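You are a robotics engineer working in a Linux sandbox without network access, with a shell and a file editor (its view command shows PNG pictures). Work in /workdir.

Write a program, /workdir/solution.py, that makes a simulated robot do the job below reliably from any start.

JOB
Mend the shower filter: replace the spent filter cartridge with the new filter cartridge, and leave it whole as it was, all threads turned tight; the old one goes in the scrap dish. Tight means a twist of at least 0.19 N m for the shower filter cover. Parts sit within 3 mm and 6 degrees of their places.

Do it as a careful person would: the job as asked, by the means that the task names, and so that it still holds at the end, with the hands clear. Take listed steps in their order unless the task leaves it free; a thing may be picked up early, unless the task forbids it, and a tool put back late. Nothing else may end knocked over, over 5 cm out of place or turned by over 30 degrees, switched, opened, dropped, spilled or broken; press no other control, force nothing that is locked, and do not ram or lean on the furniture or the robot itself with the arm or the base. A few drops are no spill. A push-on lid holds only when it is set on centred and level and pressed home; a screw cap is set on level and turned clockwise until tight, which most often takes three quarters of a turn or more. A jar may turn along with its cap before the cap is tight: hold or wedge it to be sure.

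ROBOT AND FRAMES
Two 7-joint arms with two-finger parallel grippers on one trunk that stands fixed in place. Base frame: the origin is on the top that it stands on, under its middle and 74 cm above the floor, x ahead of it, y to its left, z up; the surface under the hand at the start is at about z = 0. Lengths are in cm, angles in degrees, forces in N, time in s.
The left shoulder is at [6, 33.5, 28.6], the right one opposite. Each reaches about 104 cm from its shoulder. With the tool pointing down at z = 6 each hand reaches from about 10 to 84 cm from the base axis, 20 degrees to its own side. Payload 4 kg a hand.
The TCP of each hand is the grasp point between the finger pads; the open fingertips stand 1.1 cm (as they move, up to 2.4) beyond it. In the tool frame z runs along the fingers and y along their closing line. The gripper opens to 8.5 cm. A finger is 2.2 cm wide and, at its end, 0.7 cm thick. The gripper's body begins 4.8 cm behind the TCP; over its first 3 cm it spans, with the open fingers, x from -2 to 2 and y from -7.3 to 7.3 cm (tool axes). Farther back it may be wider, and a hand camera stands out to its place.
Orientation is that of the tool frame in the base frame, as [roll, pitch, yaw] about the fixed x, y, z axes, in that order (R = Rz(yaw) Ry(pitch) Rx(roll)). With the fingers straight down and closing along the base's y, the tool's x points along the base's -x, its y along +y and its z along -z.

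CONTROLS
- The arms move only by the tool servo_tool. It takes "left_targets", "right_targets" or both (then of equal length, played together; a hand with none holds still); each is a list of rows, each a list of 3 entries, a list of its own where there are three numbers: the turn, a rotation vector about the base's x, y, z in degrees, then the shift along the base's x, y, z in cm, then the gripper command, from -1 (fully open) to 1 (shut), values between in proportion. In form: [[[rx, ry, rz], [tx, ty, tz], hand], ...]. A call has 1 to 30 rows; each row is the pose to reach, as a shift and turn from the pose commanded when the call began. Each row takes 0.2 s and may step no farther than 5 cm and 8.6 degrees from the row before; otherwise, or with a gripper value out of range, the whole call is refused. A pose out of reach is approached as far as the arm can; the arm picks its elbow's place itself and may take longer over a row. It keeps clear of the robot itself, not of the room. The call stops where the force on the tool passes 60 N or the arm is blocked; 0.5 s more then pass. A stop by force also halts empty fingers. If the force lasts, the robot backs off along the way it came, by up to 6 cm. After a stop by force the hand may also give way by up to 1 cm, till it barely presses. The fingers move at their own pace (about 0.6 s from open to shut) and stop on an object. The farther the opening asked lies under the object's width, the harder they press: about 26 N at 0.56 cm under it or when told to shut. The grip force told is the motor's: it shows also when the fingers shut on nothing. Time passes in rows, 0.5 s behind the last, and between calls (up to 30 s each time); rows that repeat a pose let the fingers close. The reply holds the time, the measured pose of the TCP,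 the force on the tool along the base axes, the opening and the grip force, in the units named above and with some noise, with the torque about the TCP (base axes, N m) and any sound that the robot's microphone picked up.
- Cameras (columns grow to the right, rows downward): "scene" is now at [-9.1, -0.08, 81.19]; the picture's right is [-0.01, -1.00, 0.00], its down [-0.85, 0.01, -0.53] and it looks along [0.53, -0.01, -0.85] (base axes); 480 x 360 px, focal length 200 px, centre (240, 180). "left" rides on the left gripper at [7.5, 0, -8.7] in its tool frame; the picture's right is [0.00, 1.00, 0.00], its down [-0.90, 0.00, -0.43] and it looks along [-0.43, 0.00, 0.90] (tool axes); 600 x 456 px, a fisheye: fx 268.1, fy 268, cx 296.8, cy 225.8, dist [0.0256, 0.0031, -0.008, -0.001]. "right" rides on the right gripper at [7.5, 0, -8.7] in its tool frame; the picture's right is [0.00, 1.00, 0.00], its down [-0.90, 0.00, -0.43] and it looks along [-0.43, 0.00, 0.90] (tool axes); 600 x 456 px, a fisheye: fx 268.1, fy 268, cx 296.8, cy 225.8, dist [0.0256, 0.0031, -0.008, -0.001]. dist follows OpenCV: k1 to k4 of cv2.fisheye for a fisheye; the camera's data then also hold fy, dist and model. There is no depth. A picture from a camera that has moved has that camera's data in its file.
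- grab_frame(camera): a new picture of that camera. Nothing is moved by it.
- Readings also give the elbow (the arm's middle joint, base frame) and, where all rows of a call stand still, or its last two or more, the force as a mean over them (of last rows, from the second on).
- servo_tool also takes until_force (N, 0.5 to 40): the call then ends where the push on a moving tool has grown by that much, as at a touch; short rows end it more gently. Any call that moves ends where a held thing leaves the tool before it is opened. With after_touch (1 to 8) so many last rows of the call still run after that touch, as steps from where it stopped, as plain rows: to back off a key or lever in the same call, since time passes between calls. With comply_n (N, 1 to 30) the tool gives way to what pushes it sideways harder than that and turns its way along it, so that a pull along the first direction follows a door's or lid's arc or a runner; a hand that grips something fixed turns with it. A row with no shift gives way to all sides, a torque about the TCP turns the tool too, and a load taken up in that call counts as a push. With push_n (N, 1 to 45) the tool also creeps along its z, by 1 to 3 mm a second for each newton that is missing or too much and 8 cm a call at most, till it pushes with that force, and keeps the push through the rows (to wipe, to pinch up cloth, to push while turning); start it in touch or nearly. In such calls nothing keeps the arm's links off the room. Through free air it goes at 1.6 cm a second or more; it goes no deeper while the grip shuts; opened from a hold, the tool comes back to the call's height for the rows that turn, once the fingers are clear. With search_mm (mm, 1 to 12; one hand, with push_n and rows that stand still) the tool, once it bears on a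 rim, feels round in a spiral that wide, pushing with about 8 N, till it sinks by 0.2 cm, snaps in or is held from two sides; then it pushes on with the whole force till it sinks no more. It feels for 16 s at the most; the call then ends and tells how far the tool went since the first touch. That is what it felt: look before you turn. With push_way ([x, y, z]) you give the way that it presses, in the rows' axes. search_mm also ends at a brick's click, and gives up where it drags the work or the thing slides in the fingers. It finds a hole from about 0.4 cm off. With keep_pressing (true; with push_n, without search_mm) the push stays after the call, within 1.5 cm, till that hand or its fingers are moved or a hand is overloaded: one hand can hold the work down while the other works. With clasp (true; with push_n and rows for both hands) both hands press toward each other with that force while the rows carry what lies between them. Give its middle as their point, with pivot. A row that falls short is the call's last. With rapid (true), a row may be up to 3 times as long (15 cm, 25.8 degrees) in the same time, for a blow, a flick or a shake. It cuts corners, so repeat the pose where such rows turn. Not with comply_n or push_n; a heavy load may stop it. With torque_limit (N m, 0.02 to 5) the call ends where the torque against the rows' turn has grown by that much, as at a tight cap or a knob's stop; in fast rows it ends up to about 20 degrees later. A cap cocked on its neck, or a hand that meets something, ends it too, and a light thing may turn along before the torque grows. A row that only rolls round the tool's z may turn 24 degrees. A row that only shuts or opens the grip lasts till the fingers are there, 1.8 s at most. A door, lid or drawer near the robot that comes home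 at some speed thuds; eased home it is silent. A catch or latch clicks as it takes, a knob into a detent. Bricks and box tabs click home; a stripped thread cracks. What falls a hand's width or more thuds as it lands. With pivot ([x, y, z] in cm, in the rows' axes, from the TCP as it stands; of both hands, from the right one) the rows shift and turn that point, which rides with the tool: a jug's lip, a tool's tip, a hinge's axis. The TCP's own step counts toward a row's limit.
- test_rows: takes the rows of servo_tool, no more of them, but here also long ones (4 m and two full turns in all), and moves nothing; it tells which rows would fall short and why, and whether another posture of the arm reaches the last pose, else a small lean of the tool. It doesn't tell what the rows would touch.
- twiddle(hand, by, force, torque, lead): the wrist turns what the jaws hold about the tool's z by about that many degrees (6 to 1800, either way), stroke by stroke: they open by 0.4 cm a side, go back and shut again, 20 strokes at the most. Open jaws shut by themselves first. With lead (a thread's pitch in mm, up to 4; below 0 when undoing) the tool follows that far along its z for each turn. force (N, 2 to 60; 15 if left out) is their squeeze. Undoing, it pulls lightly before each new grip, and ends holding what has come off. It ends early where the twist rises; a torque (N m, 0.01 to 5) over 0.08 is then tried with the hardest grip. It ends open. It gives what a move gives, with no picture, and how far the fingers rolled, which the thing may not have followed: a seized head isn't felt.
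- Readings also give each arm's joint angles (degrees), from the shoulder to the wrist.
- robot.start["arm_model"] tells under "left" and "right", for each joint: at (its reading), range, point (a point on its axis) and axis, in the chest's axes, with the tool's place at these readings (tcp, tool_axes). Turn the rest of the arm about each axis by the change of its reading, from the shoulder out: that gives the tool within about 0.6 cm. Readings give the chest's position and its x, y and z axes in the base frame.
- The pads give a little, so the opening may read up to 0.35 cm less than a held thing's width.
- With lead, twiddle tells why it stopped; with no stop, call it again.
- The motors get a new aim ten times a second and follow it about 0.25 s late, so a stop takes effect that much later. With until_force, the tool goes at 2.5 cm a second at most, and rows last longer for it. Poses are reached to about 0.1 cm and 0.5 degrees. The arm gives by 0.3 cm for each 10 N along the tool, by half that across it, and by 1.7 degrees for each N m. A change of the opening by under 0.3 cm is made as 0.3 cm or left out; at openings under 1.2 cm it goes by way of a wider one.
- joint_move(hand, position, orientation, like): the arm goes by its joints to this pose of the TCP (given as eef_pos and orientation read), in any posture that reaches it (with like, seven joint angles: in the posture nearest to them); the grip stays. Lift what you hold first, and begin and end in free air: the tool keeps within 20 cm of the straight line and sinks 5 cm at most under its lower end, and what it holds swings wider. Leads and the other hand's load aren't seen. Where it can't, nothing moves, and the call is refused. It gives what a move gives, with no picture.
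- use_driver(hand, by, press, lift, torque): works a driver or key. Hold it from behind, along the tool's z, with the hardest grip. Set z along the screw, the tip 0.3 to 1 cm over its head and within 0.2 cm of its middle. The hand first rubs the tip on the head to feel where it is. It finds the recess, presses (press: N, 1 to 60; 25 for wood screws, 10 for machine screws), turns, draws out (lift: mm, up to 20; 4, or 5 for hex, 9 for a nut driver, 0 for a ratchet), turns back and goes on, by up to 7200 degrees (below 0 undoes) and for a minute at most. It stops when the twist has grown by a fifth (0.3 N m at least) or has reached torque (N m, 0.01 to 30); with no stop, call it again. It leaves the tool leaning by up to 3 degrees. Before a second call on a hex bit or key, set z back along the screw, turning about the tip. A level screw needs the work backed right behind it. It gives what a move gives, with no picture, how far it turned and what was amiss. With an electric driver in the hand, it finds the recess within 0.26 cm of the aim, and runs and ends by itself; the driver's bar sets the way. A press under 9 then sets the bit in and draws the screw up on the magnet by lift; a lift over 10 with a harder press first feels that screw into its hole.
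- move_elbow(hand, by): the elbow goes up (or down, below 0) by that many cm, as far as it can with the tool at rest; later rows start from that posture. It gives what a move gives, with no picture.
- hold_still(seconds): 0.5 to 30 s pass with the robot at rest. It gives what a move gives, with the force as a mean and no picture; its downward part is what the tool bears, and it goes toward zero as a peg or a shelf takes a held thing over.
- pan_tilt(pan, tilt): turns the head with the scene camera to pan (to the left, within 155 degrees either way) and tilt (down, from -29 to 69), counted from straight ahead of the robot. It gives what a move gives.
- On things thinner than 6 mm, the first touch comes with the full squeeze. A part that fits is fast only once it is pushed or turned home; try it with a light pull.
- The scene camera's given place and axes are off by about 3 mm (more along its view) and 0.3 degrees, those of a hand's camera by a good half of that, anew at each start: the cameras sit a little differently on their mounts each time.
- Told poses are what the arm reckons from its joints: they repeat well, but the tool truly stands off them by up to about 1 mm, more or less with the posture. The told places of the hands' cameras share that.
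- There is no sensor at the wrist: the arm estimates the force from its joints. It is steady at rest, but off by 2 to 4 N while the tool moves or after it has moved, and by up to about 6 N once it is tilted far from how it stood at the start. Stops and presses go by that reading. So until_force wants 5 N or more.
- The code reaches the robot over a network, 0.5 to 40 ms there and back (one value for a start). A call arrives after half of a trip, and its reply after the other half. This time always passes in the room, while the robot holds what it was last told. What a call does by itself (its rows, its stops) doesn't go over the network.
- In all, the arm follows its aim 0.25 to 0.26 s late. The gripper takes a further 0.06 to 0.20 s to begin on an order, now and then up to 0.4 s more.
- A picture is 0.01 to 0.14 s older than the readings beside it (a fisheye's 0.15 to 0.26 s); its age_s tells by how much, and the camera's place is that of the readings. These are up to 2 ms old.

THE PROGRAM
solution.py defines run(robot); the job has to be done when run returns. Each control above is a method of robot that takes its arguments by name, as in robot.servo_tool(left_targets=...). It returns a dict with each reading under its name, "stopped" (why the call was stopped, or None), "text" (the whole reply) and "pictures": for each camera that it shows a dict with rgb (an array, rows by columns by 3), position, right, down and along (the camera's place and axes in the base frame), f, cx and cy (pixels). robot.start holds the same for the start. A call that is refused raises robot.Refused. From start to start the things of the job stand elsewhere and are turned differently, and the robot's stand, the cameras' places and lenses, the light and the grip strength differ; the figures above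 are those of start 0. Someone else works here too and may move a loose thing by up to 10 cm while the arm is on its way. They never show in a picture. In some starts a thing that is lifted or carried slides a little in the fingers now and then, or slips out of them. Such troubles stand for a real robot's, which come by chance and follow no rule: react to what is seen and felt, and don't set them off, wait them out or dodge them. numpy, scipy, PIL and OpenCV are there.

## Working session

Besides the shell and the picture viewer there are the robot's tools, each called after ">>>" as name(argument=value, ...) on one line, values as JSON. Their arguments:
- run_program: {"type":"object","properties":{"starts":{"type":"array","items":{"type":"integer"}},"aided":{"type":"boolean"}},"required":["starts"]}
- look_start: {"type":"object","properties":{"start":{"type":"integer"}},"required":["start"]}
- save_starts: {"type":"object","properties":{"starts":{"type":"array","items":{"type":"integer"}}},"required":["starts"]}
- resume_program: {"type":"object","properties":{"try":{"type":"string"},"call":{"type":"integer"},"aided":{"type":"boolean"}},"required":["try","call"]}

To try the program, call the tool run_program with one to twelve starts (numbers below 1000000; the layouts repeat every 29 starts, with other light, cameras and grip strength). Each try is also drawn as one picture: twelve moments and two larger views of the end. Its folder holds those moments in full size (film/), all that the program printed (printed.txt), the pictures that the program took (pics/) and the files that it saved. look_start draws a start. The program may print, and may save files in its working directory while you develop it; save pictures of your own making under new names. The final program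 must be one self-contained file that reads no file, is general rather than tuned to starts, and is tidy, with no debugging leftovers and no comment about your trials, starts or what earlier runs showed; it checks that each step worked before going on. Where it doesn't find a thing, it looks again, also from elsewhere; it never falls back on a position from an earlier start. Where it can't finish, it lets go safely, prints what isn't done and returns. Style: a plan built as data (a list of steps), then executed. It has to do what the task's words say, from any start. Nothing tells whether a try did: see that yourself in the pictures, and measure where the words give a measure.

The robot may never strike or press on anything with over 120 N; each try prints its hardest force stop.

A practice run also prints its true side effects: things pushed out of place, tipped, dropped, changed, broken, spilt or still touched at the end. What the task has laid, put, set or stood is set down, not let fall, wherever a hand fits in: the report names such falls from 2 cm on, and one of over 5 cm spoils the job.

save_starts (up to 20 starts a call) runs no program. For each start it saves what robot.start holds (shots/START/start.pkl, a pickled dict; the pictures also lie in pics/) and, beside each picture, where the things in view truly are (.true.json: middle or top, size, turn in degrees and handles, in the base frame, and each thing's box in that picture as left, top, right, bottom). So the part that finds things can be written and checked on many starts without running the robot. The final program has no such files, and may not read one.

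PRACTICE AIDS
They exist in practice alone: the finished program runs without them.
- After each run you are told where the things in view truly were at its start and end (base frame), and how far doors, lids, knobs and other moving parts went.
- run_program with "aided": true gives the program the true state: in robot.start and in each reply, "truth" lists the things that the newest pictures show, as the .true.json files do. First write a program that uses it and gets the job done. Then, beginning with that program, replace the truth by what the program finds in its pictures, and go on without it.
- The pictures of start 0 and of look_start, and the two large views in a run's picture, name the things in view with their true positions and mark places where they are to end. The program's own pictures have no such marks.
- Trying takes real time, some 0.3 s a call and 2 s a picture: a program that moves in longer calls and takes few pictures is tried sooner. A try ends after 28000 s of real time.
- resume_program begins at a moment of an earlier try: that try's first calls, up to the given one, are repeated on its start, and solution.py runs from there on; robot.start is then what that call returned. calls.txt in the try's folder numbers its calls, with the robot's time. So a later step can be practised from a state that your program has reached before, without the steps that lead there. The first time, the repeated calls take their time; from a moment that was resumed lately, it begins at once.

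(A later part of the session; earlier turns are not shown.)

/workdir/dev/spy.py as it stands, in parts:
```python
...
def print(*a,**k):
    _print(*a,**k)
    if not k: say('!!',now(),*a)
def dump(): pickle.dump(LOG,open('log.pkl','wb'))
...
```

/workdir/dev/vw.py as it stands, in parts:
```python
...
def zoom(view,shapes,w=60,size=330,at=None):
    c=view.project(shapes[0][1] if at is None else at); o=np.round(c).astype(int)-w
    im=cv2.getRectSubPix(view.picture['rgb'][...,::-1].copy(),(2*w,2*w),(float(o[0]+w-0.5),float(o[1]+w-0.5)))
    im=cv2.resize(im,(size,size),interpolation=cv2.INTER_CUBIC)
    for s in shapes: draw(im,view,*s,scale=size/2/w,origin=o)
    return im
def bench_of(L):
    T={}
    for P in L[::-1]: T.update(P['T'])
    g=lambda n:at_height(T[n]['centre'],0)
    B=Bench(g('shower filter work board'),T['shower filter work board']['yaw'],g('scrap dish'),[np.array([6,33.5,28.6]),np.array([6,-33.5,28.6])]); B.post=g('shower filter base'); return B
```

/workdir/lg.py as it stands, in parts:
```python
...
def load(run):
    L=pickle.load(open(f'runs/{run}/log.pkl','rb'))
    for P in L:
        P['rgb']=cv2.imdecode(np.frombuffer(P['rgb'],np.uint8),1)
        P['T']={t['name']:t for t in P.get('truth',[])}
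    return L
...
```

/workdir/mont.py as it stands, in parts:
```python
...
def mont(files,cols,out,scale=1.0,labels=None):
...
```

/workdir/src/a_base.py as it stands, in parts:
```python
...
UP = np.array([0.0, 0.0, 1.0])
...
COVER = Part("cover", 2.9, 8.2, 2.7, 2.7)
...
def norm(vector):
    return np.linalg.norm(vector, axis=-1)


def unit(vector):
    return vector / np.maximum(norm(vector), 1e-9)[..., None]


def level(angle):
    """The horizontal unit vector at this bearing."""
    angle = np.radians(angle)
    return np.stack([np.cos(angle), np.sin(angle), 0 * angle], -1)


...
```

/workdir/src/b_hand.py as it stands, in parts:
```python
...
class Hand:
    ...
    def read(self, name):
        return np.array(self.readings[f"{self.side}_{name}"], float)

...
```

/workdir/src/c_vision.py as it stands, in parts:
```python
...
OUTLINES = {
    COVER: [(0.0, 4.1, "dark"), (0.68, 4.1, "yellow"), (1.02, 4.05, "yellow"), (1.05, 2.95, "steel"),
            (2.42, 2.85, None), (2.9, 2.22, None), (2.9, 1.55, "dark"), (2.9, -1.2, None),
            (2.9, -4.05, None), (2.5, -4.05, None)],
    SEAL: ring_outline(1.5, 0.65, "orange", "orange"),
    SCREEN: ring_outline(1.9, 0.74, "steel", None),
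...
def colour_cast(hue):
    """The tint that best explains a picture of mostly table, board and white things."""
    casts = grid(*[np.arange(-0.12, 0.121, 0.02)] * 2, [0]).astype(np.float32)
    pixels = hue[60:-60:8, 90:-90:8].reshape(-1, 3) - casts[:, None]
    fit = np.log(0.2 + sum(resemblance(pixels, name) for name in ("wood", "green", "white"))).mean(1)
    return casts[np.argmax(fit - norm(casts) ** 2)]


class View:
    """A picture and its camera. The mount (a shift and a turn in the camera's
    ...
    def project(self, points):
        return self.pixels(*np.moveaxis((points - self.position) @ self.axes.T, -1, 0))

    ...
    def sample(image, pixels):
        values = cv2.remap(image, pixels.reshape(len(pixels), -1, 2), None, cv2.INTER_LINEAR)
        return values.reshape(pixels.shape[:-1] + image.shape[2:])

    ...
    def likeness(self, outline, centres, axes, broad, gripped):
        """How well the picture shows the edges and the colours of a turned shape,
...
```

```bash
cd /workdir && sed -n '/DROP/,$p' runs/032_start26/trace.txt | grep -v find_dish | cut -c1-200 | head -70
```

```text
!! DROP cover travel [ 28.26 -11.71  15.64  59.64   0.     0.  ]
!! 94.2 unscrew the cover and put it aside: the cover slipped out of the fingers
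    96.3 #10 find_post<recover cover [32.49 -8.93] 0.27 err [ 0.09  0.87 -4.8 ] tilt 0
    96.3 #10 find_post<recover seal [32.32 -9.7 ] 0.70 err [-0.08  0.1  -4.8 ] tilt 0
   100.3 #11 find_loose<search cover n1 [ 14.37 -13.53   2.9 ] tilt 90 dir -110 s 0.41 err [ 0.07  1.67 -1.7 ] tilt 137
   106.2 #12 find_loose<search cover n2 [ 15.45 -14.18   4.92] tilt 24 dir 30 s 0.37 err [1.15 1.02 0.32] tilt 137
   106.2 #12 find_loose<search cover n1 [ 11.85 -18.13   3.8 ] tilt 90 dir 54 s 0.28 err [-2.45 -2.93 -0.8 ] tilt 137
   110.9 #13 find_loose<search cover n1 [ 14.62 -13.65   3.35] tilt 34 dir -14 s 0.50 err [ 0.32  1.55 -1.25] tilt 137
   114.0 #14 find_loose<search cover n2 [ 15.41 -14.22   4.81] tilt 27 dir 28 s 0.41 err [1.11 0.98 0.21] tilt 137
   114.0 #14 find_loose<search cover n1 [ 15.45 -14.11   5.17] tilt 29 dir 24 s 0.50 err [1.15 1.09 0.57] tilt 137
   116.9 #15 find_loose<search cover n2 [ 15.29 -14.31   4.54] tilt 28 dir 29 s 0.41 err [ 0.99  0.89 -0.06] tilt 137
   121.3 #16 find_loose<search cover n1 [ 13.65 -15.17   3.25] tilt 41 dir 29 s 0.35 err [-0.65  0.03 -1.35] tilt 137
   125.1 #17 find_loose<search cover n1 [29.83 -8.7   3.8 ] tilt 90 dir -166 s 0.33 err [15.53  6.5  -0.8 ] tilt 137
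   129.9 #18 find_loose<search cover n1 [ 12.18 -16.13   3.2 ] tilt 56 dir 19 s 0.49 err [-2.12 -0.93 -1.4 ] tilt 137
   135.3 #19 find_loose<search cover n2 [ 12.56 -16.06   2.9 ] tilt 90 dir -167 s 0.31 err [-1.74 -0.86 -1.7 ] tilt 137
   135.3 #19 find_loose<search cover n1 [ 11.21 -16.59   2.71] tilt 56 dir 19 s 0.48 err [-3.09 -1.39 -1.89] tilt 137
   138.5 #20 find_loose<search cover n2 [ 12.65 -15.93   2.9 ] tilt 90 dir -166 s 0.32 err [-1.65 -0.73 -1.7 ] tilt 137
   143.0 #21 find_loose<search cover n1 [31.6  -5.93  3.8 ] tilt 90 dir 78 s 0.32 err [17.3   9.27 -0.8 ] tilt 137
   147.9 #22 find_loose<search cover n1 [63.36 22.27  3.25] tilt 108 dir -46 s 0.40 err [49.06 37.47 -1.35] tilt 137
   151.4 #23 find_loose<search cover n2 [63.24 22.48  2.82] tilt 110 dir -44 s 0.34 err [48.94 37.68 -1.78] tilt 137
   151.4 #23 find_loose<search cover n1 [66.96 16.07  2.9 ] tilt 90 dir 136 s 0.32 err [52.66 31.27 -1.7 ] tilt 137
   156.0 #24 find_loose<search cover n1 [61.63 17.3   4.2 ] tilt 90 dir 76 s 0.38 err [47.33 32.5  -0.4 ] tilt 137
   159.7 #25 find_loose<search cover n2 [57.91 14.52  3.8 ] tilt 90 dir 56 s 0.24 err [43.61 29.72 -0.8 ] tilt 137
   159.7 #25 find_loose<search cover n1 [118.69  28.81   2.9 ] tilt 90 dir 35 s 0.35 err [104.39  44.01  -1.7 ] tilt 137
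   165.2 #26 find_loose<sight cover n1 [ 15.95 -14.17   3.8 ] tilt 90 dir 36 s 0.34 err [ 1.65  1.03 -0.8 ] tilt 137
   169.7 #27 find_loose<search cover n1 [ 15.18 -14.29   4.44] tilt 41 dir 39 s 0.43 err [ 0.88  0.91 -0.16] tilt 137
   174.5 #28 find_loose<search cover n2 [ 15.39 -14.17   4.18] tilt 138 dir 38 s 0.42 err [ 1.09  1.03 -0.42] tilt 137
   174.5 #28 find_loose<search cover n1 [ 12.49 -16.07   2.9 ] tilt 90 dir 27 s 0.28 err [-1.81 -0.87 -1.7 ] tilt 137
   178.0 #29 find_loose<search cover n1 [ 12.52 -15.93   2.9 ] tilt 90 dir 19 s 0.30 err [-1.78 -0.73 -1.7 ] tilt 137
   182.8 #30 find_loose<search cover n1 [ 15.04 -11.21   2.9 ] tilt 90 dir 164 s 0.24 err [ 0.74  3.99 -1.7 ] tilt 137
   187.0 #31 find_loose<search cover n1 [ 15.87 -21.71   3.8 ] tilt 90 dir 137 s 0.31 err [ 1.57 -6.51 -0.8 ] tilt 137
   191.7 #32 find_loose<search cover n1 [ 11.46 -16.31   2.9 ] tilt 90 dir 13 s 0.42 err [-2.84 -1.11 -1.7 ] tilt 137
   197.3 #33 find_loose<search cover n2 [ 13.3  -15.72   3.46] tilt 113 dir -150 s 0.38 err [-1.   -0.52 -1.14] tilt 137
   197.3 #33 find_loose<search cover n1 [ 11.75 -16.42   2.85] tilt 58 dir 19 s 0.48 err [-2.55 -1.22 -1.75] tilt 137
   200.6 #34 find_loose<search cover n2 [ 12.66 -15.93   2.9 ] tilt 90 dir -159 s 0.32 err [-1.64 -0.73 -1.7 ] tilt 137
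   205.1 #35 find_loose<search cover n1 [51.46 18.47  4.26] tilt 87 dir 9 s 0.40 err [37.16 33.67 -0.34] tilt 137
   209.6 #36 find_loose<search cover n2 [51.01 21.12  3.8 ] tilt 90 dir -179 s 0.24 err [36.71 36.32 -0.8 ] tilt 137
   209.6 #36 find_loose<search cover n1 [30.06 -7.12  3.8 ] tilt 90 dir 100 s 0.31 err [15.76  8.08 -0.8 ] tilt 137
   214.2 #37 find_loose<search cover n1 [63.02 21.95  3.43] tilt 107 dir -50 s 0.41 err [48.72 37.15 -1.17] tilt 137
   217.7 #38 find_loose<search cover n2 [62.92 21.98  3.34] tilt 109 dir -44 s 0.35 err [48.62 37.18 -1.26] tilt 137
   217.7 #38 find_loose<search cover n1 [66.65 15.77  2.9 ] tilt 90 dir 135 s 0.32 err [52.35 30.97 -1.7 ] tilt 137
   221.9 #39 find_loose<search cover n1 [60.77 16.25  4.2 ] tilt 90 dir 79 s 0.37 err [46.47 31.45 -0.4 ] tilt 137
   225.7 #40 find_loose<search cover n2 [57.5  14.58  3.8 ] tilt 90 dir 79 s 0.23 err [43.2  29.78 -0.8 ] tilt 137
   225.7 #40 find_loose<search cover n1 [118.56  28.83   2.9 ] tilt 90 dir 36 s 0.34 err [104.26  44.03  -1.7 ] tilt 137
   230.9 #41 find_loose<sight cover n1 [ 15.45 -14.2    4.62] tilt 140 dir 40 s 0.40 err [1.15 1.   0.02] tilt 137
   238.3 #42 find_loose<sight cover n2 [ 14.11 -15.56   5.  ] tilt 0 dir 0 s 0.26 err [-0.19 -0.36  0.4 ] tilt 137
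!! 238.3 unscrew the cover and put it aside: the cover is not as it was seen before
   240.9 #43 find_loose<refresh cover n1 [ 15.03 -14.62   4.17] tilt 48 dir 33 s 0.47 err [ 0.73  0.58 -0.43] tilt 137
   240.9 #43 find_loose<sight cover n1 [ 15.03 -14.64   4.2 ] tilt 47 dir 33 s 0.47 err [ 0.73  0.56 -0.4 ] tilt 137
   244.2 #44 find_loose<sight cover n2 [ 14.97 -14.66   5.42] tilt 35 dir 39 s 0.34 err [0.67 0.54 0.82] tilt 137
!! 244.2 unscrew the cover and put it aside: the cover is not as it was seen before
   247.0 #45 find_loose<refresh cover n1 [ 15.09 -14.6    4.18] tilt 48 dir 31 s 0.45 err [ 0.79  0.6  -0.42] tilt 137
   247.0 #45 find_loose<sight cover n1 [ 15.09 -14.6    4.18] tilt 48 dir 31 s 0.45 err [ 0.79  0.6  -0.42] tilt 137
   250.3 #46 find_loose<sight cover n2 [ 15.21 -14.47   5.49] tilt 40 dir 33 s 0.35 err [0.91 0.73 0.89] tilt 137
!! 250.3 unscrew the cover and put it aside: the cover is not as it was seen before
   253.2 #47 find_loose<refresh cover n1 [ 15.15 -14.47   4.73] tilt 43 dir 35 s 0.46 err [0.85 0.73 0.13] tilt 137
   253.2 #47 find_loose<sight cover n1 [ 15.15 -14.46   4.79] tilt 43 dir 35 s 0.46 err [0.85 0.74 0.19] tilt 137
   256.4 #48 find_loose<sight cover n2 [ 15.26 -14.48   5.53] tilt 41 dir 35 s 0.37 err [0.96 0.72 0.93] tilt 137
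   264.7 #48 close_on<grasp cover gap 5.71 force 39 at [ 15.6  -14.24   6.26  35.34 -17.35  24.47]
   264.7 #49 find_held<see_held cover free [-0.04 -0.    0.21] pitch 12 s 0.35 was [0.01 0.   0.86] true (array([-0.58, -0.08,  2.28]), 136)
   266.3 #50 find_held<see_held cover free [-0.07 -0.    0.4 ] pitch 13 s 0.40 was [-0.04 -0.    0.21] true (array([-0.47,  0.01,  2.3 ]), 136)
   266.3 #50 free_spot<put_aside [ 18.21 -15.26] -15
   268.2 #50 go<move left ok False p [ 16.22 -14.54  11.69] F [ 0.6 -0.1  1.3] J [ 86.  35.  31. 105. -51.  51. -47.] stopped in row 5 (left hand): the held thing left the tool; the commanded pose is 
!! 270.0 unscrew the cover and put it aside: the cover slipped out of the fingers
   274.3 #51 find_loose<search cover n1 [ 18.92 -16.45   3.8 ] tilt 90 dir -4 s 0.34 err [ 2.62 -0.05 -0.8 ] tilt 137
   279.3 #52 find_loose<search cover n1 [ 15.02 -14.65   3.8 ] tilt 90 dir 138 s 0.37 err [-1.28  1.75 -0.8 ] tilt 137
   282.2 #53 find_loose<search cover n2 [ 14.86 -14.91   3.8 ] tilt 90 dir 142 s 0.34 err [-1.44  1.49 -0.8 ] tilt 137
   282.2 #53 find_loose<search cover n1 [ 17.64 -16.63   3.72] tilt 138 dir -11 s 0.45 err [ 1.34 -0.23 -0.88] tilt 137
   285.2 #54 find_loose<search cover n2 [ 17.71 -16.56   3.78] tilt 137 dir -10 s 0.40 err [ 1.41 -0.16 -0.82] tilt 137
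   289.2 #55 find_loose<search cover n1 [ 16.11 -16.77   4.73] tilt 53 dir 24 s 0.36 err [-0.19 -0.37  0.13] tilt 137
```

```bash
cd /workdir && sed -n '/DROP new/,$p' runs/032_start28/trace.txt | grep -v find_dish | cut -c1-260 | head -24; grep -A12 "DROP seal" runs/032_start7/trace.txt | cut -c1-260 | head -40
```

```text
!! DROP new cartridge put_on [ 21.7  -13.9   14.46 -15.68   0.     0.  ]
!! 279.7 fit the new cartridge: the new cartridge slipped out of the fingers
   MOVED steel sediment screen [14.9, -12.3, 1.4] [14.2, -11.5, 1.4] 0
   281.8 #31 find_post<recover new cartridge [ 26.12 -15.09] 0.16 err [ 0.42 -0.19 -4.8 ] tilt 0
   281.8 #31 find_post<recover None [ 25.67 -15.02] 0.75 err [-0.03 -0.12 -4.8 ] tilt 0
   284.9 #32 find_loose<search new cartridge n1 [  7.87 -25.67   2.1 ] tilt 90 dir 169 s 0.57 err [-0.03 -0.17  0.  ] tilt 90
   287.3 #32 go<move left ok False p [  8.78 -18.9   22.53] F [-1.1  0.7  0.7] J [104.  34.  30.  79. -17.  72.  18.]  []
   287.3 #33 find_loose<search new cartridge n2 [  7.86 -25.65   2.1 ] tilt 90 dir 167 s 0.62 err [-0.04 -0.15  0.  ] tilt 90
   288.9 #33 go<move left ok False p [  8.83 -18.88  22.54] F [-1.1  0.7  0.8] J [104.  34.  30.  79. -17.  72.  18.]  []
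   288.9 #34 find_loose<refresh cover n1 [ 36.97 -11.03   5.  ] tilt 0 dir 0 s 0.43 err [-0.33 -0.33  0.  ] tilt 0
   288.9 #34 find_loose<refresh seal n1 [ 48.77 -16.74   1.35] tilt 0 dir 0 s 0.80 err [-0.53 -0.34 -0.05] tilt 0
   288.9 #34 find_loose<refresh sediment screen n1 [ 14.12 -11.85   1.35] tilt 0 dir 0 s 0.73 err [-0.08 -0.35 -0.05] tilt 0
   288.9 #34 find_loose<refresh spent cartridge n1 [58.73 -4.93  2.53] tilt 56 dir 93 s 0.43 err [-5.97  7.37 -0.77] tilt 0
   288.9 #34 find_loose<refresh new cartridge n1 [  7.83 -25.69   2.1 ] tilt 90 dir 166 s 0.71 err [-0.07 -0.19  0.  ] tilt 90
   288.9 #34 find_loose<sight new cartridge n1 [  7.83 -25.68   2.1 ] tilt 90 dir 166 s 0.71 err [-0.07 -0.18  0.  ] tilt 90
   290.9 #34 go<move left ok False p [  8.83 -18.88  22.54] F [-1.   0.5  0.6] J [104.  34.  30.  79. -17.  72.  18.]  []
!! 290.9 fit the new cartridge: the working hand did not get where it was sent
   291.6 #34 go<move left ok False p [  8.83 -18.88  22.54] F [-0.8  0.9  0.3] J [104.  34.  30.  79. -17.  72.  18.]  []
   291.6 #35 find_loose<refresh cover n1 [ 36.97 -11.02   5.  ] tilt 0 dir 0 s 0.42 err [-0.33 -0.32  0.  ] tilt 0
   291.6 #35 find_loose<refresh seal n1 [ 48.77 -16.73   1.35] tilt 0 dir 0 s 0.80 err [-0.53 -0.33 -0.05] tilt 0
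   291.6 #35 find_loose<refresh sediment screen n1 [ 14.13 -11.85   1.35] tilt 0 dir 0 s 0.69 err [-0.07 -0.35 -0.05] tilt 0
   291.6 #35 find_loose<refresh new cartridge n1 [  7.83 -25.68   2.1 ] tilt 90 dir -14 s 0.67 err [-0.07 -0.18  0.  ] tilt 90
   291.6 #35 find_loose<sight new cartridge n1 [  7.83 -25.67   2.1 ] tilt 90 dir 166 s 0.67 err [-0.07 -0.17  0.  ] tilt 90
   293.6 #35 go<move left ok False p [  8.83 -18.88  22.54] F [-1.1  0.7  0.6] J [104.  34.  30.  79. -17.  72.  18.]  []
!! DROP seal travel [ 57.02 -21.33   9.9   45.09   4.37  -4.35]
!! 384.6 put the seal back: the seal slipped out of the fingers
   387.0 #48 find_dish<see_dish [28.08 14.05] 0.53 err [ 2.18 -1.85 -2.2 ] tilt 0
   387.0 #48 find_loose<search seal n1 [ 57.26 -21.11   1.35] tilt 0 dir 0 s 0.80 err [-0.04 -0.01 -0.05] tilt 0
   389.1 #49 find_loose<search seal n2 [ 57.3  -21.1    1.35] tilt 0 dir 0 s 0.84 err [-0.   -0.   -0.05] tilt 0
   390.8 #50 find_loose<refresh cover n1 [44.91 -6.19  5.  ] tilt 0 dir 0 s 0.61 err [ 0.01 -0.09  0.  ] tilt 0
   390.8 #50 find_loose<refresh seal n1 [ 57.28 -21.09   1.35] tilt 0 dir 0 s 0.88 err [-0.02  0.01 -0.05] tilt 0
   390.8 #50 find_loose<sight seal n1 [ 57.28 -21.09   1.35] tilt 0 dir 0 s 0.88 err [-0.02  0.01 -0.05] tilt 0
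   396.1 #51 find_loose<sight seal n2 [ 57.27 -21.16   1.35] tilt 0 dir 0 s 0.87 err [-0.03 -0.06 -0.05] tilt 0
   403.3 #51 close_on<grasp seal gap 2.77 force 12 at [ 57.27 -21.08   3.42 -74.91   0.     0.  ]
   403.3 #52 find_held<seen_offset seal x [-0.   -0.    2.06] pitch 0 s 0.68 was [0.02 0.   2.06] true (array([-0.06,  0.09,  2.01]), 0)
   404.8 #53 find_held<seen_offset seal x [0.   0.   2.06] pitch 0 s 0.64 was [0.02 0.   2.06] true (array([-0.06,  0.06,  2.07]), 0)
   407.5 #54 find_held<seen_offset seal x [-0.   -0.    2.06] pitch 0 s 0.60 was [0.02 0.   2.06] true (array([-0.09,  0.03,  2.07]), 0)
```

```bash
cd /workdir && cat lg.py mont.py && cat > dev/q1.py <<'E'
exec(open('/workdir/dev/vw.py').read())
ims=[]
for run,idx in (('032_start14',(18,21,27,28,29,50)),('032_start26',(12,14,26,41,42,54))):
    L=load(run)
    for i in idx:
        P=L[i]; v=View(P,P['mount']); t=P['T'].get('shower filter cover')
        if t is None: print(run,i,'none'); continue
        print(run,i,t,P['tcp'].round(1))
        c=np.array(t['centre']); ims.append(zoom(v,[],w=90,size=330,at=c))
cv2.imwrite('/workdir/v/q1.png',np.vstack([np.hstack(ims[i:i+4]) for i in (0,4,8)]))
E
python3 dev/q1.py
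```

```text
import pickle,cv2,numpy as np
def load(run):
    L=pickle.load(open(f'runs/{run}/log.pkl','rb'))
    for P in L:
        P['rgb']=cv2.imdecode(np.frombuffer(P['rgb'],np.uint8),1)
        P['T']={t['name']:t for t in P.get('truth',[])}
    return L
def bgr(P): return P['rgb'][...,::-1].copy()
import sys,cv2,numpy as np
def mont(files,cols,out,scale=1.0,labels=None):
    ims=[cv2.imread(f) if isinstance(f,str) else f for f in files]
    ims=[cv2.resize(i,None,fx=scale,fy=scale,interpolation=cv2.INTER_AREA if scale<1 else cv2.INTER_CUBIC) for i in ims]
    h=max(i.shape[0] for i in ims);w=max(i.shape[1] for i in ims)
    rows=(len(ims)+cols-1)//cols
    M=np.zeros((rows*h,cols*w,3),np.uint8)
    for k,i in enumerate(ims):
        if i.ndim==2: i=cv2.cvtColor(i,cv2.COLOR_GRAY2BGR)
        i=i.copy()
        cv2.putText(i,str(labels[k]) if labels else str(k),(4,14),0,0.5,(0,255,255),1)
        M[k//cols*h:k//cols*h+i.shape[0],k%cols*w:k%cols*w+i.shape[1]]=i
    cv2.imwrite(out,M)
if __name__=='__main__':
    mont(sys.argv[4:],int(sys.argv[2]),sys.argv[1],float(sys.argv[3]))
032_start14 18 {'name': 'shower filter cover', 'centre': [20.7, -20.9, 3.7], 'size': [5.8, 5.8, 8.2], 'yaw': -50.0, 'tilt': 137, 'foot_top_z': [-1.7, 9.1]} [ 20.2 -16.5  15. ]
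032_start14 21 {'name': 'shower filter cover', 'centre': [20.7, -20.9, 3.7], 'size': [5.8, 5.8, 8.2], 'yaw': -50.0, 'tilt': 137, 'foot_top_z': [-1.7, 9.1]} [ 19.6 -16.6  15. ]
032_start14 27 {'name': 'shower filter cover', 'centre': [20.7, -20.9, 3.7], 'size': [5.8, 5.8, 8.2], 'yaw': -50.0, 'tilt': 137, 'foot_top_z': [-1.7, 9.1]} [ 17.6 -17.4  15. ]
032_start14 28 {'name': 'shower filter cover', 'centre': [20.7, -20.9, 3.7], 'size': [5.8, 5.8, 8.2], 'yaw': -50.0, 'tilt': 137, 'foot_top_z': [-1.7, 9.1]} [ 26.5 -23.2  11.5]
032_start14 29 {'name': 'shower filter cover', 'centre': [20.7, -20.9, 3.7], 'size': [5.8, 5.8, 8.2], 'yaw': -50.0, 'tilt': 137, 'foot_top_z': [-1.7, 9.1]} [ 16.  -19.9  15. ]
032_start14 50 {'name': 'shower filter cover', 'centre': [20.7, -20.9, 3.7], 'size': [5.8, 5.8, 8.2], 'yaw': -50.0, 'tilt': 137, 'foot_top_z': [-1.7, 9.1]} [ 22.5 -21.4  13.1]
032_start26 12 {'name': 'shower filter cover', 'centre': [14.3, -15.2, 4.6], 'size': [5.8, 5.8, 8.2], 'yaw': 120.0, 'tilt': 137, 'foot_top_z': [-0.6, 9.7]} [ 19.6 -10.6  15. ]
032_start26 14 {'name': 'shower filter cover', 'centre': [14.3, -15.2, 4.6], 'size': [5.8, 5.8, 8.2], 'yaw': 120.0, 'tilt': 137, 'foot_top_z': [-0.6, 9.7]} [ 19.8 -10.7  15. ]
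032_start26 26 {'name': 'shower filter cover', 'centre': [14.3, -15.2, 4.6], 'size': [5.8, 5.8, 8.2], 'yaw': 120.0, 'tilt': 137, 'foot_top_z': [-0.6, 9.7]} [ 19.6 -10.   15. ]
032_start26 41 {'name': 'shower filter cover', 'centre': [14.3, -15.2, 4.6], 'size': [5.8, 5.8, 8.2], 'yaw': 120.0, 'tilt': 137, 'foot_top_z': [-0.6, 9.7]} [ 19.6 -10.   15. ]
032_start26 42 {'name': 'shower filter cover', 'centre': [14.3, -15.2, 4.6], 'size': [5.8, 5.8, 8.2], 'yaw': 120.0, 'tilt': 137, 'foot_top_z': [-0.6, 9.7]} [ 19.  -11.2  12.7]
032_start26 54 {'name': 'shower filter cover', 'centre': [16.3, -16.4, 4.6], 'size': [5.8, 5.8, 8.2], 'yaw': 116.0, 'tilt': 137, 'foot_top_z': [-1.2, 10.4]} [ 13.4 -20.8  15. ]
```

View /workdir/v/q1.png

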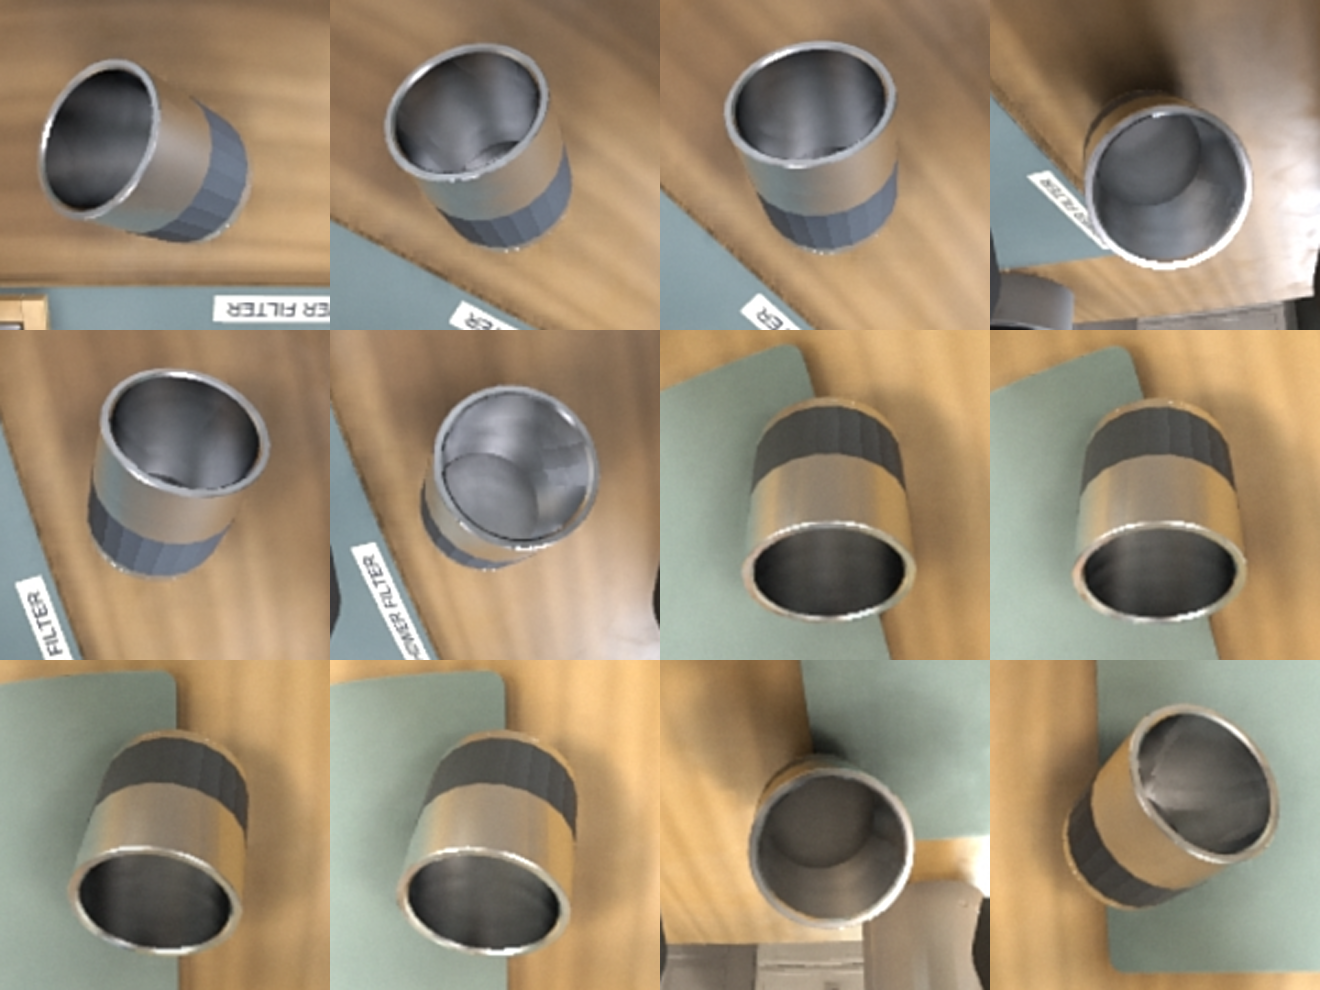

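```bash
cd /workdir && cat > dev/q2.py <<'E'
exec(open('/workdir/dev/vw.py').read())
import os
# collect pictures of a loose cover that isn't upright
D=[]
for r in sorted(glob.glob('/workdir/runs/*/log.pkl')):
    run=r.split('/')[-2]
    if int(run[:3])<20: continue
    try: L=load(run)
    except Exception as e: continue
    n=0
    for i,P in enumerate(L):
        t=P['T'].get('shower filter cover')
        if t and t['tilt']>40 and P.get('side')!='scene' and P.get('held')!='cover' and 'centre' in t and t['centre'][2]>0:
            n+=1; P['run']=run; P['i']=i; P.setdefault('mount',np.zeros(6)); P['bench']=bench_of(L).__dict__; D.append(P)
    if n: print(run,n,{P['T']['shower filter cover']['tilt'] for P in D[-n:]})
pickle.dump(D,open('/workdir/dev/cover.pkl','wb'))
E
python3 dev/q2.py
```

```text
025_start22 2 {89}
032_start14 99 {137}
032_start17 5 {90}
032_start26 104 {137}
```

```bash
cd /workdir && grep -A32 "DROP cover" runs/032_start17/trace.txt | grep -v find_dish | cut -c1-200; cat > dev/q3.py <<'E'
exec(open('/workdir/dev/vw.py').read())
D=pickle.load(open('/workdir/dev/cover.pkl','rb'))
groups={}
for P in D:
    t=P['T']['shower filter cover']; groups.setdefault((P['run'],tuple(t['centre']),t['tilt']),[]).append(P)
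ims=[]; out=[]
for (run,c,tilt),Ps in groups.items():
    c=np.array(c); Ps=[P for P in Ps if (lambda px:abs(px[0]-300)<230 and abs(px[1]-150)<130)(View.project(type('V',(View,),{'__init__':lambda s:None})() if 0 else View(P,P['mount']),c))][:14]
    if not Ps: continue
    V=[View(P,P['mount']) for P in Ps]
    a=np.arange(0,360,2.); ax=np.sin(np.radians(tilt))*level(a)+np.cos(np.radians(tilt))*UP
    e=np.mean([v.likeness(OUTLINES[COVER],np.tile(c,(len(a),1)),ax,False,False)[0] for v in V],0); k=e.argmax()
    print(run,c,tilt,'dir',a[k],len(V))
    for v,P in zip(V,Ps):
        ed,co=v.likeness(OUTLINES[COVER],c[None],ax[k][None],False,False)
        rgb=cv2.GaussianBlur(P['rgb'].astype(np.float32),(0,0),0.8); r,g,b=cv2.split(np.log(rgb+8)); hue=np.dstack([r-g,b-g,np.maximum(np.maximum(r,g),b)]); hue-=colour_cast(hue)
        tow=unit((v.position-c)-((v.position-c)@ax[k])*ax[k]); side=np.cross(ax[k],tow)
        def hu(r,h,angs): 
            pts=np.array([c+h*ax[k]+r*(np.cos(q)*tow+np.sin(q)*side) for q in np.radians(angs)]); return View.sample(hue,v.project(pts)[None])[0].mean(0)
        print('  ',P['i'],'d %.0f'%norm(v.position-c),'rise %.1f'%(unit(v.position-c)@ax[k]),ed.round(2),co.round(2),'band',hu(2.9,0.2,[-50,-25,0,25,50]).round(2),'wall',hu(2.9,-2.6,[-50,-25,0,25,50]).round(2),'in',hu(1.4,-4.05,range(0,360,45)).round(2),'rim',hu(2.7,-4.05,range(0,360,30)).round(2))
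        P['axis']=ax[k]; out.append(P)
    for v in V[:4]: ims.append(zoom(v,[(OUTLINES[COVER],c,ax[k])],w=80,size=300))
pickle.dump(out,open('/workdir/dev/cover2.pkl','wb'))
mont(ims,4,'/workdir/v/q3.png')
E
python3 dev/q3.py
```

```text
!! DROP cover travel [ 45.89 -30.5   16.33 104.98  21.75   5.82]
   417.3 #55 go<grip right ok True p [ 45.85 -30.49  16.32] F [ 0.3 -0.8  0.6] J [-54.  54. -77. 101.  33.  65.  76.]  ['heard: thud']
!! 419.3 screw the cover on tight: the cover slipped out of the fingers
   421.9 #56 find_post<recover cover [ 44.5  -23.18] 0.28 err [-0.5   0.82 -4.8 ] tilt 0
   421.9 #56 find_post<recover seal [ 45.01 -23.91] 0.92 err [ 0.01  0.09 -4.8 ] tilt 0
   426.0 #57 find_loose<search cover n1 [ 41.7 -58.    2.9] tilt 90 dir -81 s 0.52 err [0.  0.2 0. ] tilt 90
   430.8 #58 find_loose<search cover n2 [ 41.66 -58.09   2.9 ] tilt 90 dir -84 s 0.49 err [-0.04  0.11  0.  ] tilt 90
   432.7 #59 find_loose<refresh cover n1 [ 41.61 -58.09   2.9 ] tilt 90 dir -84 s 0.48 err [-0.09  0.11  0.  ] tilt 90
   432.7 #59 find_loose<sight cover n1 [ 41.61 -58.09   2.9 ] tilt 90 dir -84 s 0.48 err [-0.09  0.11  0.  ] tilt 90
   437.6 #60 find_loose<sight cover n2 [ 41.7 -58.1   2.9] tilt 90 dir -83 s 0.46 err [0.  0.1 0. ] tilt 90
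   445.7 #60 close_on<grasp cover gap 5.81 force 31 at [ 41.75 -58.52   3.63 -83.42  29.8    3.44]
   445.7 #61 find_held<see_held cover free [-0.06 -0.    1.06] pitch 60 s 0.51 was [ 0.04 -0.    0.85] true (array([ 0.04, -0.05,  0.85]), 90)
   447.2 #62 find_held<see_held cover free [-0.08 -0.    1.1 ] pitch 60 s 0.55 was [-0.06 -0.    1.06] true (array([ 0.07, -0.04,  0.84]), 90)
   447.2 #62 free_spot<pick_up [ 44.36 -43.9 ] -75
   453.9 #62 feel_down<set_down True over -0.24
   456.3 #63 find_loose<sight cover n1 [ 44.36 -43.63   5.  ] tilt 0 dir 0 s 0.56 err [0.06 0.07 0.  ] tilt 0
   459.3 #64 find_loose<refresh cover n1 [ 44.3  -43.55   5.  ] tilt 0 dir 0 s 0.79 err [-0.    0.15  0.  ] tilt 0
   459.3 #64 find_loose<sight cover n1 [ 44.3  -43.55   5.  ] tilt 0 dir 0 s 0.79 err [-0.    0.15  0.  ] tilt 0
   461.6 #65 find_loose<sight cover n2 [ 44.32 -43.58   5.  ] tilt 0 dir 0 s 0.67 err [0.02 0.12 0.  ] tilt 0
   470.5 #65 close_on<grasp cover gap 5.81 force 31 at [ 44.36 -43.54   5.48 -75.02   0.     0.  ]
   470.5 #66 find_held<seen_offset cover x [0.07 0.   0.5 ] pitch -0 s 0.51 was [0.02 0.   0.5 ] true (array([ 0.15, -0.02,  0.5 ]), 0)
   472.0 #67 find_held<seen_offset cover x [0.11 0.   0.5 ] pitch -0 s 0.50 was [0.02 0.   0.5 ] true (array([ 0.17, -0.04,  0.45]), 0)
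   475.5 #68 find_held<seen_offset cover x [0.1 0.  0.5] pitch -0 s 0.56 was [0.02 0.   0.5 ] true (array([ 0.14, -0.04,  0.47]), 0)
   475.5 #68 find_post<see_post seal [ 45.09 -23.93] 0.92 err [ 0.09  0.07 -4.8 ] tilt 0
   477.2 #69 find_held<seen_offset cover x [0.06 0.   0.5 ] pitch -0 s 0.53 was [0.02 0.   0.5 ] true (array([0.05, 0.04, 0.52]), 0)
   482.8 #69 feel_down<put_on True over -0.00
   486.8 #70 find_post<straddle cover [ 45.12 -23.85] 0.58 err [ 0.02  0.15 -4.8 ] tilt 0
   499.4 #70 stroke<tighten -285 T -0.05 grip 30 gap 5.81
   510.4 #70 stroke<tighten -285 T -0.02 grip 31 gap 5.78
   522.2 #70 stroke<tighten -285 T 0.05 grip 31 gap 5.68
   534.1 #70 stroke<tighten -285 T 0.41 grip 29 gap 5.78
   541.0 #70 feel_down<tighten True over 0.02
032_start14 [ 20.7 -20.9   3.7] 137 dir 148.0 14
   11 d 33 rise -0.6 [0.6] [0.26] band [-0.03  0.02  4.77] wall [ 0.05 -0.09  5.14] in [-0.    0.01  4.06] rim [ 0.05 -0.09  5.  ]
   17 d 44 rise -0.8 [0.56] [0.41] band [ 0.06 -0.08  4.18] wall [ 0.12 -0.21  4.85] in [ 0.02 -0.03  4.72] rim [ 0.03 -0.08  4.4 ]
   18 d 20 rise -0.8 [0.63] [0.15] band [-0.04  0.04  4.82] wall [ 0.09 -0.16  4.99] in [ 0.02 -0.03  4.43] rim [ 0.04 -0.07  5.08]
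   19 d 42 rise -1.0 [0.58] [0.04] band [ 0.17 -0.25  4.72] wall [ 0.13 -0.22  5.01] in [-0.01 -0.02  4.86] rim [ 0.04 -0.07  5.1 ]
   21 d 20 rise -0.8 [0.62] [0.19] band [-0.03  0.03  4.76] wall [ 0.08 -0.16  5.03] in [ 0.02 -0.03  4.69] rim [ 0.02 -0.05  5.1 ]
   27 d 20 rise -0.8 [0.64] [0.17] band [-0.03  0.03  4.79] wall [ 0.08 -0.16  5.05] in [ 0.02 -0.03  4.65] rim [ 0.02 -0.05  5.18]
   28 d 20 rise -1.0 [0.5] [0.] band [ 0.2  -0.33  4.54] wall [ 0.17 -0.29  4.8 ] in [-0.01 -0.03  4.7 ] rim [ 0.   -0.04  5.19]
   29 d 20 rise -0.8 [0.6] [0.19] band [-0.03  0.02  4.77] wall [ 0.09 -0.16  5.04] in [ 0.02 -0.03  4.66] rim [ 0.03 -0.06  5.1 ]
   30 d 31 rise -0.8 [0.67] [0.16] band [-0.04  0.04  4.83] wall [ 0.08 -0.14  5.06] in [ 0.01 -0.03  4.62] rim [ 0.03 -0.06  5.12]
   32 d 20 rise -0.8 [0.62] [0.16] band [-0.04  0.03  4.83] wall [ 0.09 -0.16  5.04] in [ 0.02 -0.03  4.62] rim [ 0.02 -0.05  5.16]
   33 d 31 rise -0.8 [0.64] [0.2] band [-0.04  0.03  4.76] wall [ 0.07 -0.13  5.01] in [ 0.02 -0.04  4.53] rim [ 0.04 -0.06  5.06]
   34 d 41 rise -0.1 [0.43] [0.32] band [-0.07  0.04  4.9 ] wall [ 0.01 -0.05  5.22] in [ 0.04 -0.08  5.28] rim [ 0.08 -0.13  5.16]
   35 d 41 rise -0.1 [0.4] [0.3] band [-0.07  0.06  4.87] wall [ 0.01 -0.03  5.21] in [ 0.04 -0.07  5.25] rim [ 0.09 -0.12  5.13]
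   36 d 32 rise -0.7 [0.63] [0.17] band [-0.05  0.05  4.78] wall [ 0.09 -0.15  4.93] in [ 0.   -0.03  4.36] rim [ 0.05 -0.08  5.  ]
032_start17 [ 41.7 -58.2   2.9] 90 dir 276.0 4
   57 d 43 rise -0.6 [0.56] [0.29] band [-0.02  0.02  4.63] wall [ 0.04 -0.07  5.06] in [ 0.11 -0.14  3.85] rim [ 0.14 -0.2   4.8 ]
   58 d 21 rise -0.0 [0.33] [0.49] band [-0.01  0.02  4.55] wall [ 0.08 -0.11  5.15] in [-0.01  0.01  5.41] rim [ 0.09 -0.14  5.19]
   59 d 21 rise 0.0 [0.29] [0.46] band [-0.01  0.02  4.62] wall [ 0.08 -0.11  5.21] in [-0.01  0.01  5.44] rim [ 0.09 -0.14  5.24]
   60 d 19 rise 0.8 [0.53] [0.23] band [0.   0.03 4.53] wall [ 0.09 -0.09  5.11] in [0.01 0.01 4.81] rim [ 0.05 -0.05  4.98]
032_start26 [ 14.3 -15.2   4.6] 137 dir 216.0 14
   11 d 34 rise -0.9 [0.71] [0.42] band [ 0.04 -0.09  4.61] wall [ 0.12 -0.24  5.1 ] in [ 0.07 -0.07  4.49] rim [ 0.06 -0.07  5.33]
   12 d 19 rise -0.7 [0.52] [0.55] band [ 0.04 -0.02  4.42] wall [ 0.14 -0.19  5.12] in [ 0.04 -0.01  4.29] rim [ 0.07 -0.08  5.13]
   14 d 19 rise -0.7 [0.49] [0.52] band [ 0.04 -0.02  4.47] wall [ 0.15 -0.19  5.16] in [ 0.03 -0.01  4.38] rim [ 0.07 -0.08  5.17]
   15 d 19 rise -0.7 [0.55] [0.52] band [ 0.04 -0.03  4.49] wall [ 0.14 -0.19  5.17] in [ 0.04 -0.01  4.47] rim [ 0.09 -0.09  5.18]
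   16 d 31 rise -0.8 [0.67] [0.5] band [ 0.01 -0.03  4.51] wall [ 0.1  -0.19  5.17] in [ 0.04 -0.03  4.67] rim [ 0.05 -0.06  5.29]
   18 d 47 rise -1.0 [0.57] [0.31] band [ 0.01 -0.09  4.63] wall [ 0.02 -0.07  4.81] in [ 0.04 -0.04  4.77] rim [ 0.06 -0.08  5.06]
   19 d 19 rise -0.6 [0.63] [0.51] band [ 0.03 -0.02  4.5 ] wall [ 0.13 -0.14  5.19] in [-0.01  0.02  3.86] rim [ 0.06 -0.09  5.22]
   20 d 20 rise -0.5 [0.62] [0.54] band [ 0.03 -0.01  4.45] wall [ 0.12 -0.13  5.15] in [0.01 0.01 3.72] rim [ 0.06 -0.09  5.13]
   26 d 19 rise -0.7 [0.61] [0.57] band [ 0.02 -0.03  4.38] wall [ 0.12 -0.19  5.07] in [ 0.02 -0.01  4.33] rim [ 0.05 -0.07  5.14]
   27 d 30 rise -0.8 [0.59] [0.5] band [-0.   -0.    4.44] wall [ 0.11 -0.2   5.14] in [ 0.02 -0.02  4.58] rim [ 0.03 -0.05  5.12]
   28 d 19 rise -0.7 [0.55] [0.56] band [ 0.02 -0.02  4.41] wall [ 0.11 -0.18  5.08] in [ 0.02 -0.02  4.33] rim [ 0.04 -0.07  5.1 ]
   29 d 30 rise -0.7 [0.68] [0.54] band [ 0.02 -0.02  4.45] wall [ 0.13 -0.21  5.15] in [ 0.03 -0.02  4.54] rim [ 0.07 -0.09  5.17]
   30 d 31 rise -0.8 [0.62] [0.49] band [ 0.01 -0.03  4.53] wall [ 0.1  -0.19  5.17] in [ 0.04 -0.03  4.68] rim [ 0.05 -0.06  5.24]
   32 d 47 rise -1.0 [0.58] [0.29] band [ 0.01 -0.09  4.67] wall [ 0.02 -0.07  4.86] in [ 0.04 -0.04  4.74] rim [ 0.06 -0.08  5.07]
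032_start26 [ 16.3 -16.4   4.6] 137 dir 180.0 14
   51 d 30 rise -0.8 [0.61] [0.53] band [ 0.02 -0.01  4.41] wall [ 0.12 -0.18  5.1 ] in [-0.   -0.01  4.38] rim [ 0.03 -0.05  5.11]
   52 d 30 rise -0.8 [0.56] [0.53] band [ 0.04 -0.01  4.3 ] wall [ 0.14 -0.18  5.12] in [ 0.01 -0.    4.4 ] rim [ 0.02 -0.04  5.06]
   53 d 19 rise -0.7 [0.5] [0.56] band [ 0.06 -0.03  4.2 ] wall [ 0.15 -0.18  4.99] in [0.02 0.   4.27] rim [ 0.08 -0.1   5.09]
   54 d 19 rise -0.8 [0.53] [0.51] band [ 0.06 -0.01  4.35] wall [ 0.19 -0.24  5.15] in [0.03 0.01 4.61] rim [ 0.05 -0.04  5.12]
   55 d 31 rise -0.8 [0.53] [0.51] band [ 0.03 -0.03  4.47] wall [ 0.16 -0.28  5.14] in [ 0.04 -0.02  4.82] rim [ 0.04 -0.05  5.13]
   56 d 19 rise -0.8 [0.51] [0.54] band [ 0.04 -0.02  4.4 ] wall [ 0.15 -0.19  5.12] in [ 0.03 -0.01  4.45] rim [ 0.07 -0.07  5.2 ]
   58 d 46 rise -0.9 [0.7] [0.23] band [ 0.12 -0.18  4.32] wall [ 0.14 -0.28  5.  ] in [ 0.04 -0.04  4.64] rim [ 0.05 -0.06  5.32]
   59 d 20 rise -0.7 [0.58] [0.51] band [0.02 0.   4.41] wall [ 0.09 -0.12  5.08] in [0.02 0.01 4.32] rim [ 0.08 -0.08  5.24]
   60 d 20 rise -0.7 [0.49] [0.54] band [ 0.01 -0.01  4.34] wall [ 0.09 -0.11  5.01] in [0.   0.01 4.24] rim [ 0.07 -0.08  5.1 ]
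   62 d 19 rise -0.8 [0.56] [0.49] band [ 0.04 -0.02  4.5 ] wall [ 0.18 -0.28  5.21] in [ 0.03 -0.    4.8 ] rim [ 0.06 -0.05  5.2 ]
   66 d 19 rise -0.8 [0.52] [0.57] band [ 0.04 -0.02  4.35] wall [ 0.17 -0.24  5.08] in [ 0.03 -0.02  4.51] rim [ 0.06 -0.05  5.11]
   67 d 17 rise -0.3 [0.22] [0.57] band [0.02 0.01 4.37] wall [ 0.06 -0.04  5.2 ] in [-0.01  0.01  5.33] rim [-0.   -0.02  5.32]
   68 d 19 rise -0.8 [0.43] [0.54] band [ 0.06 -0.02  4.39] wall [ 0.18 -0.25  5.07] in [ 0.05 -0.03  4.42] rim [ 0.07 -0.08  5.03]
   69 d 30 rise -0.8 [0.57] [0.52] band [ 0.03 -0.03  4.46] wall [ 0.17 -0.27  5.16] in [ 0.04 -0.03  4.64] rim [ 0.04 -0.06  5.1 ]
```

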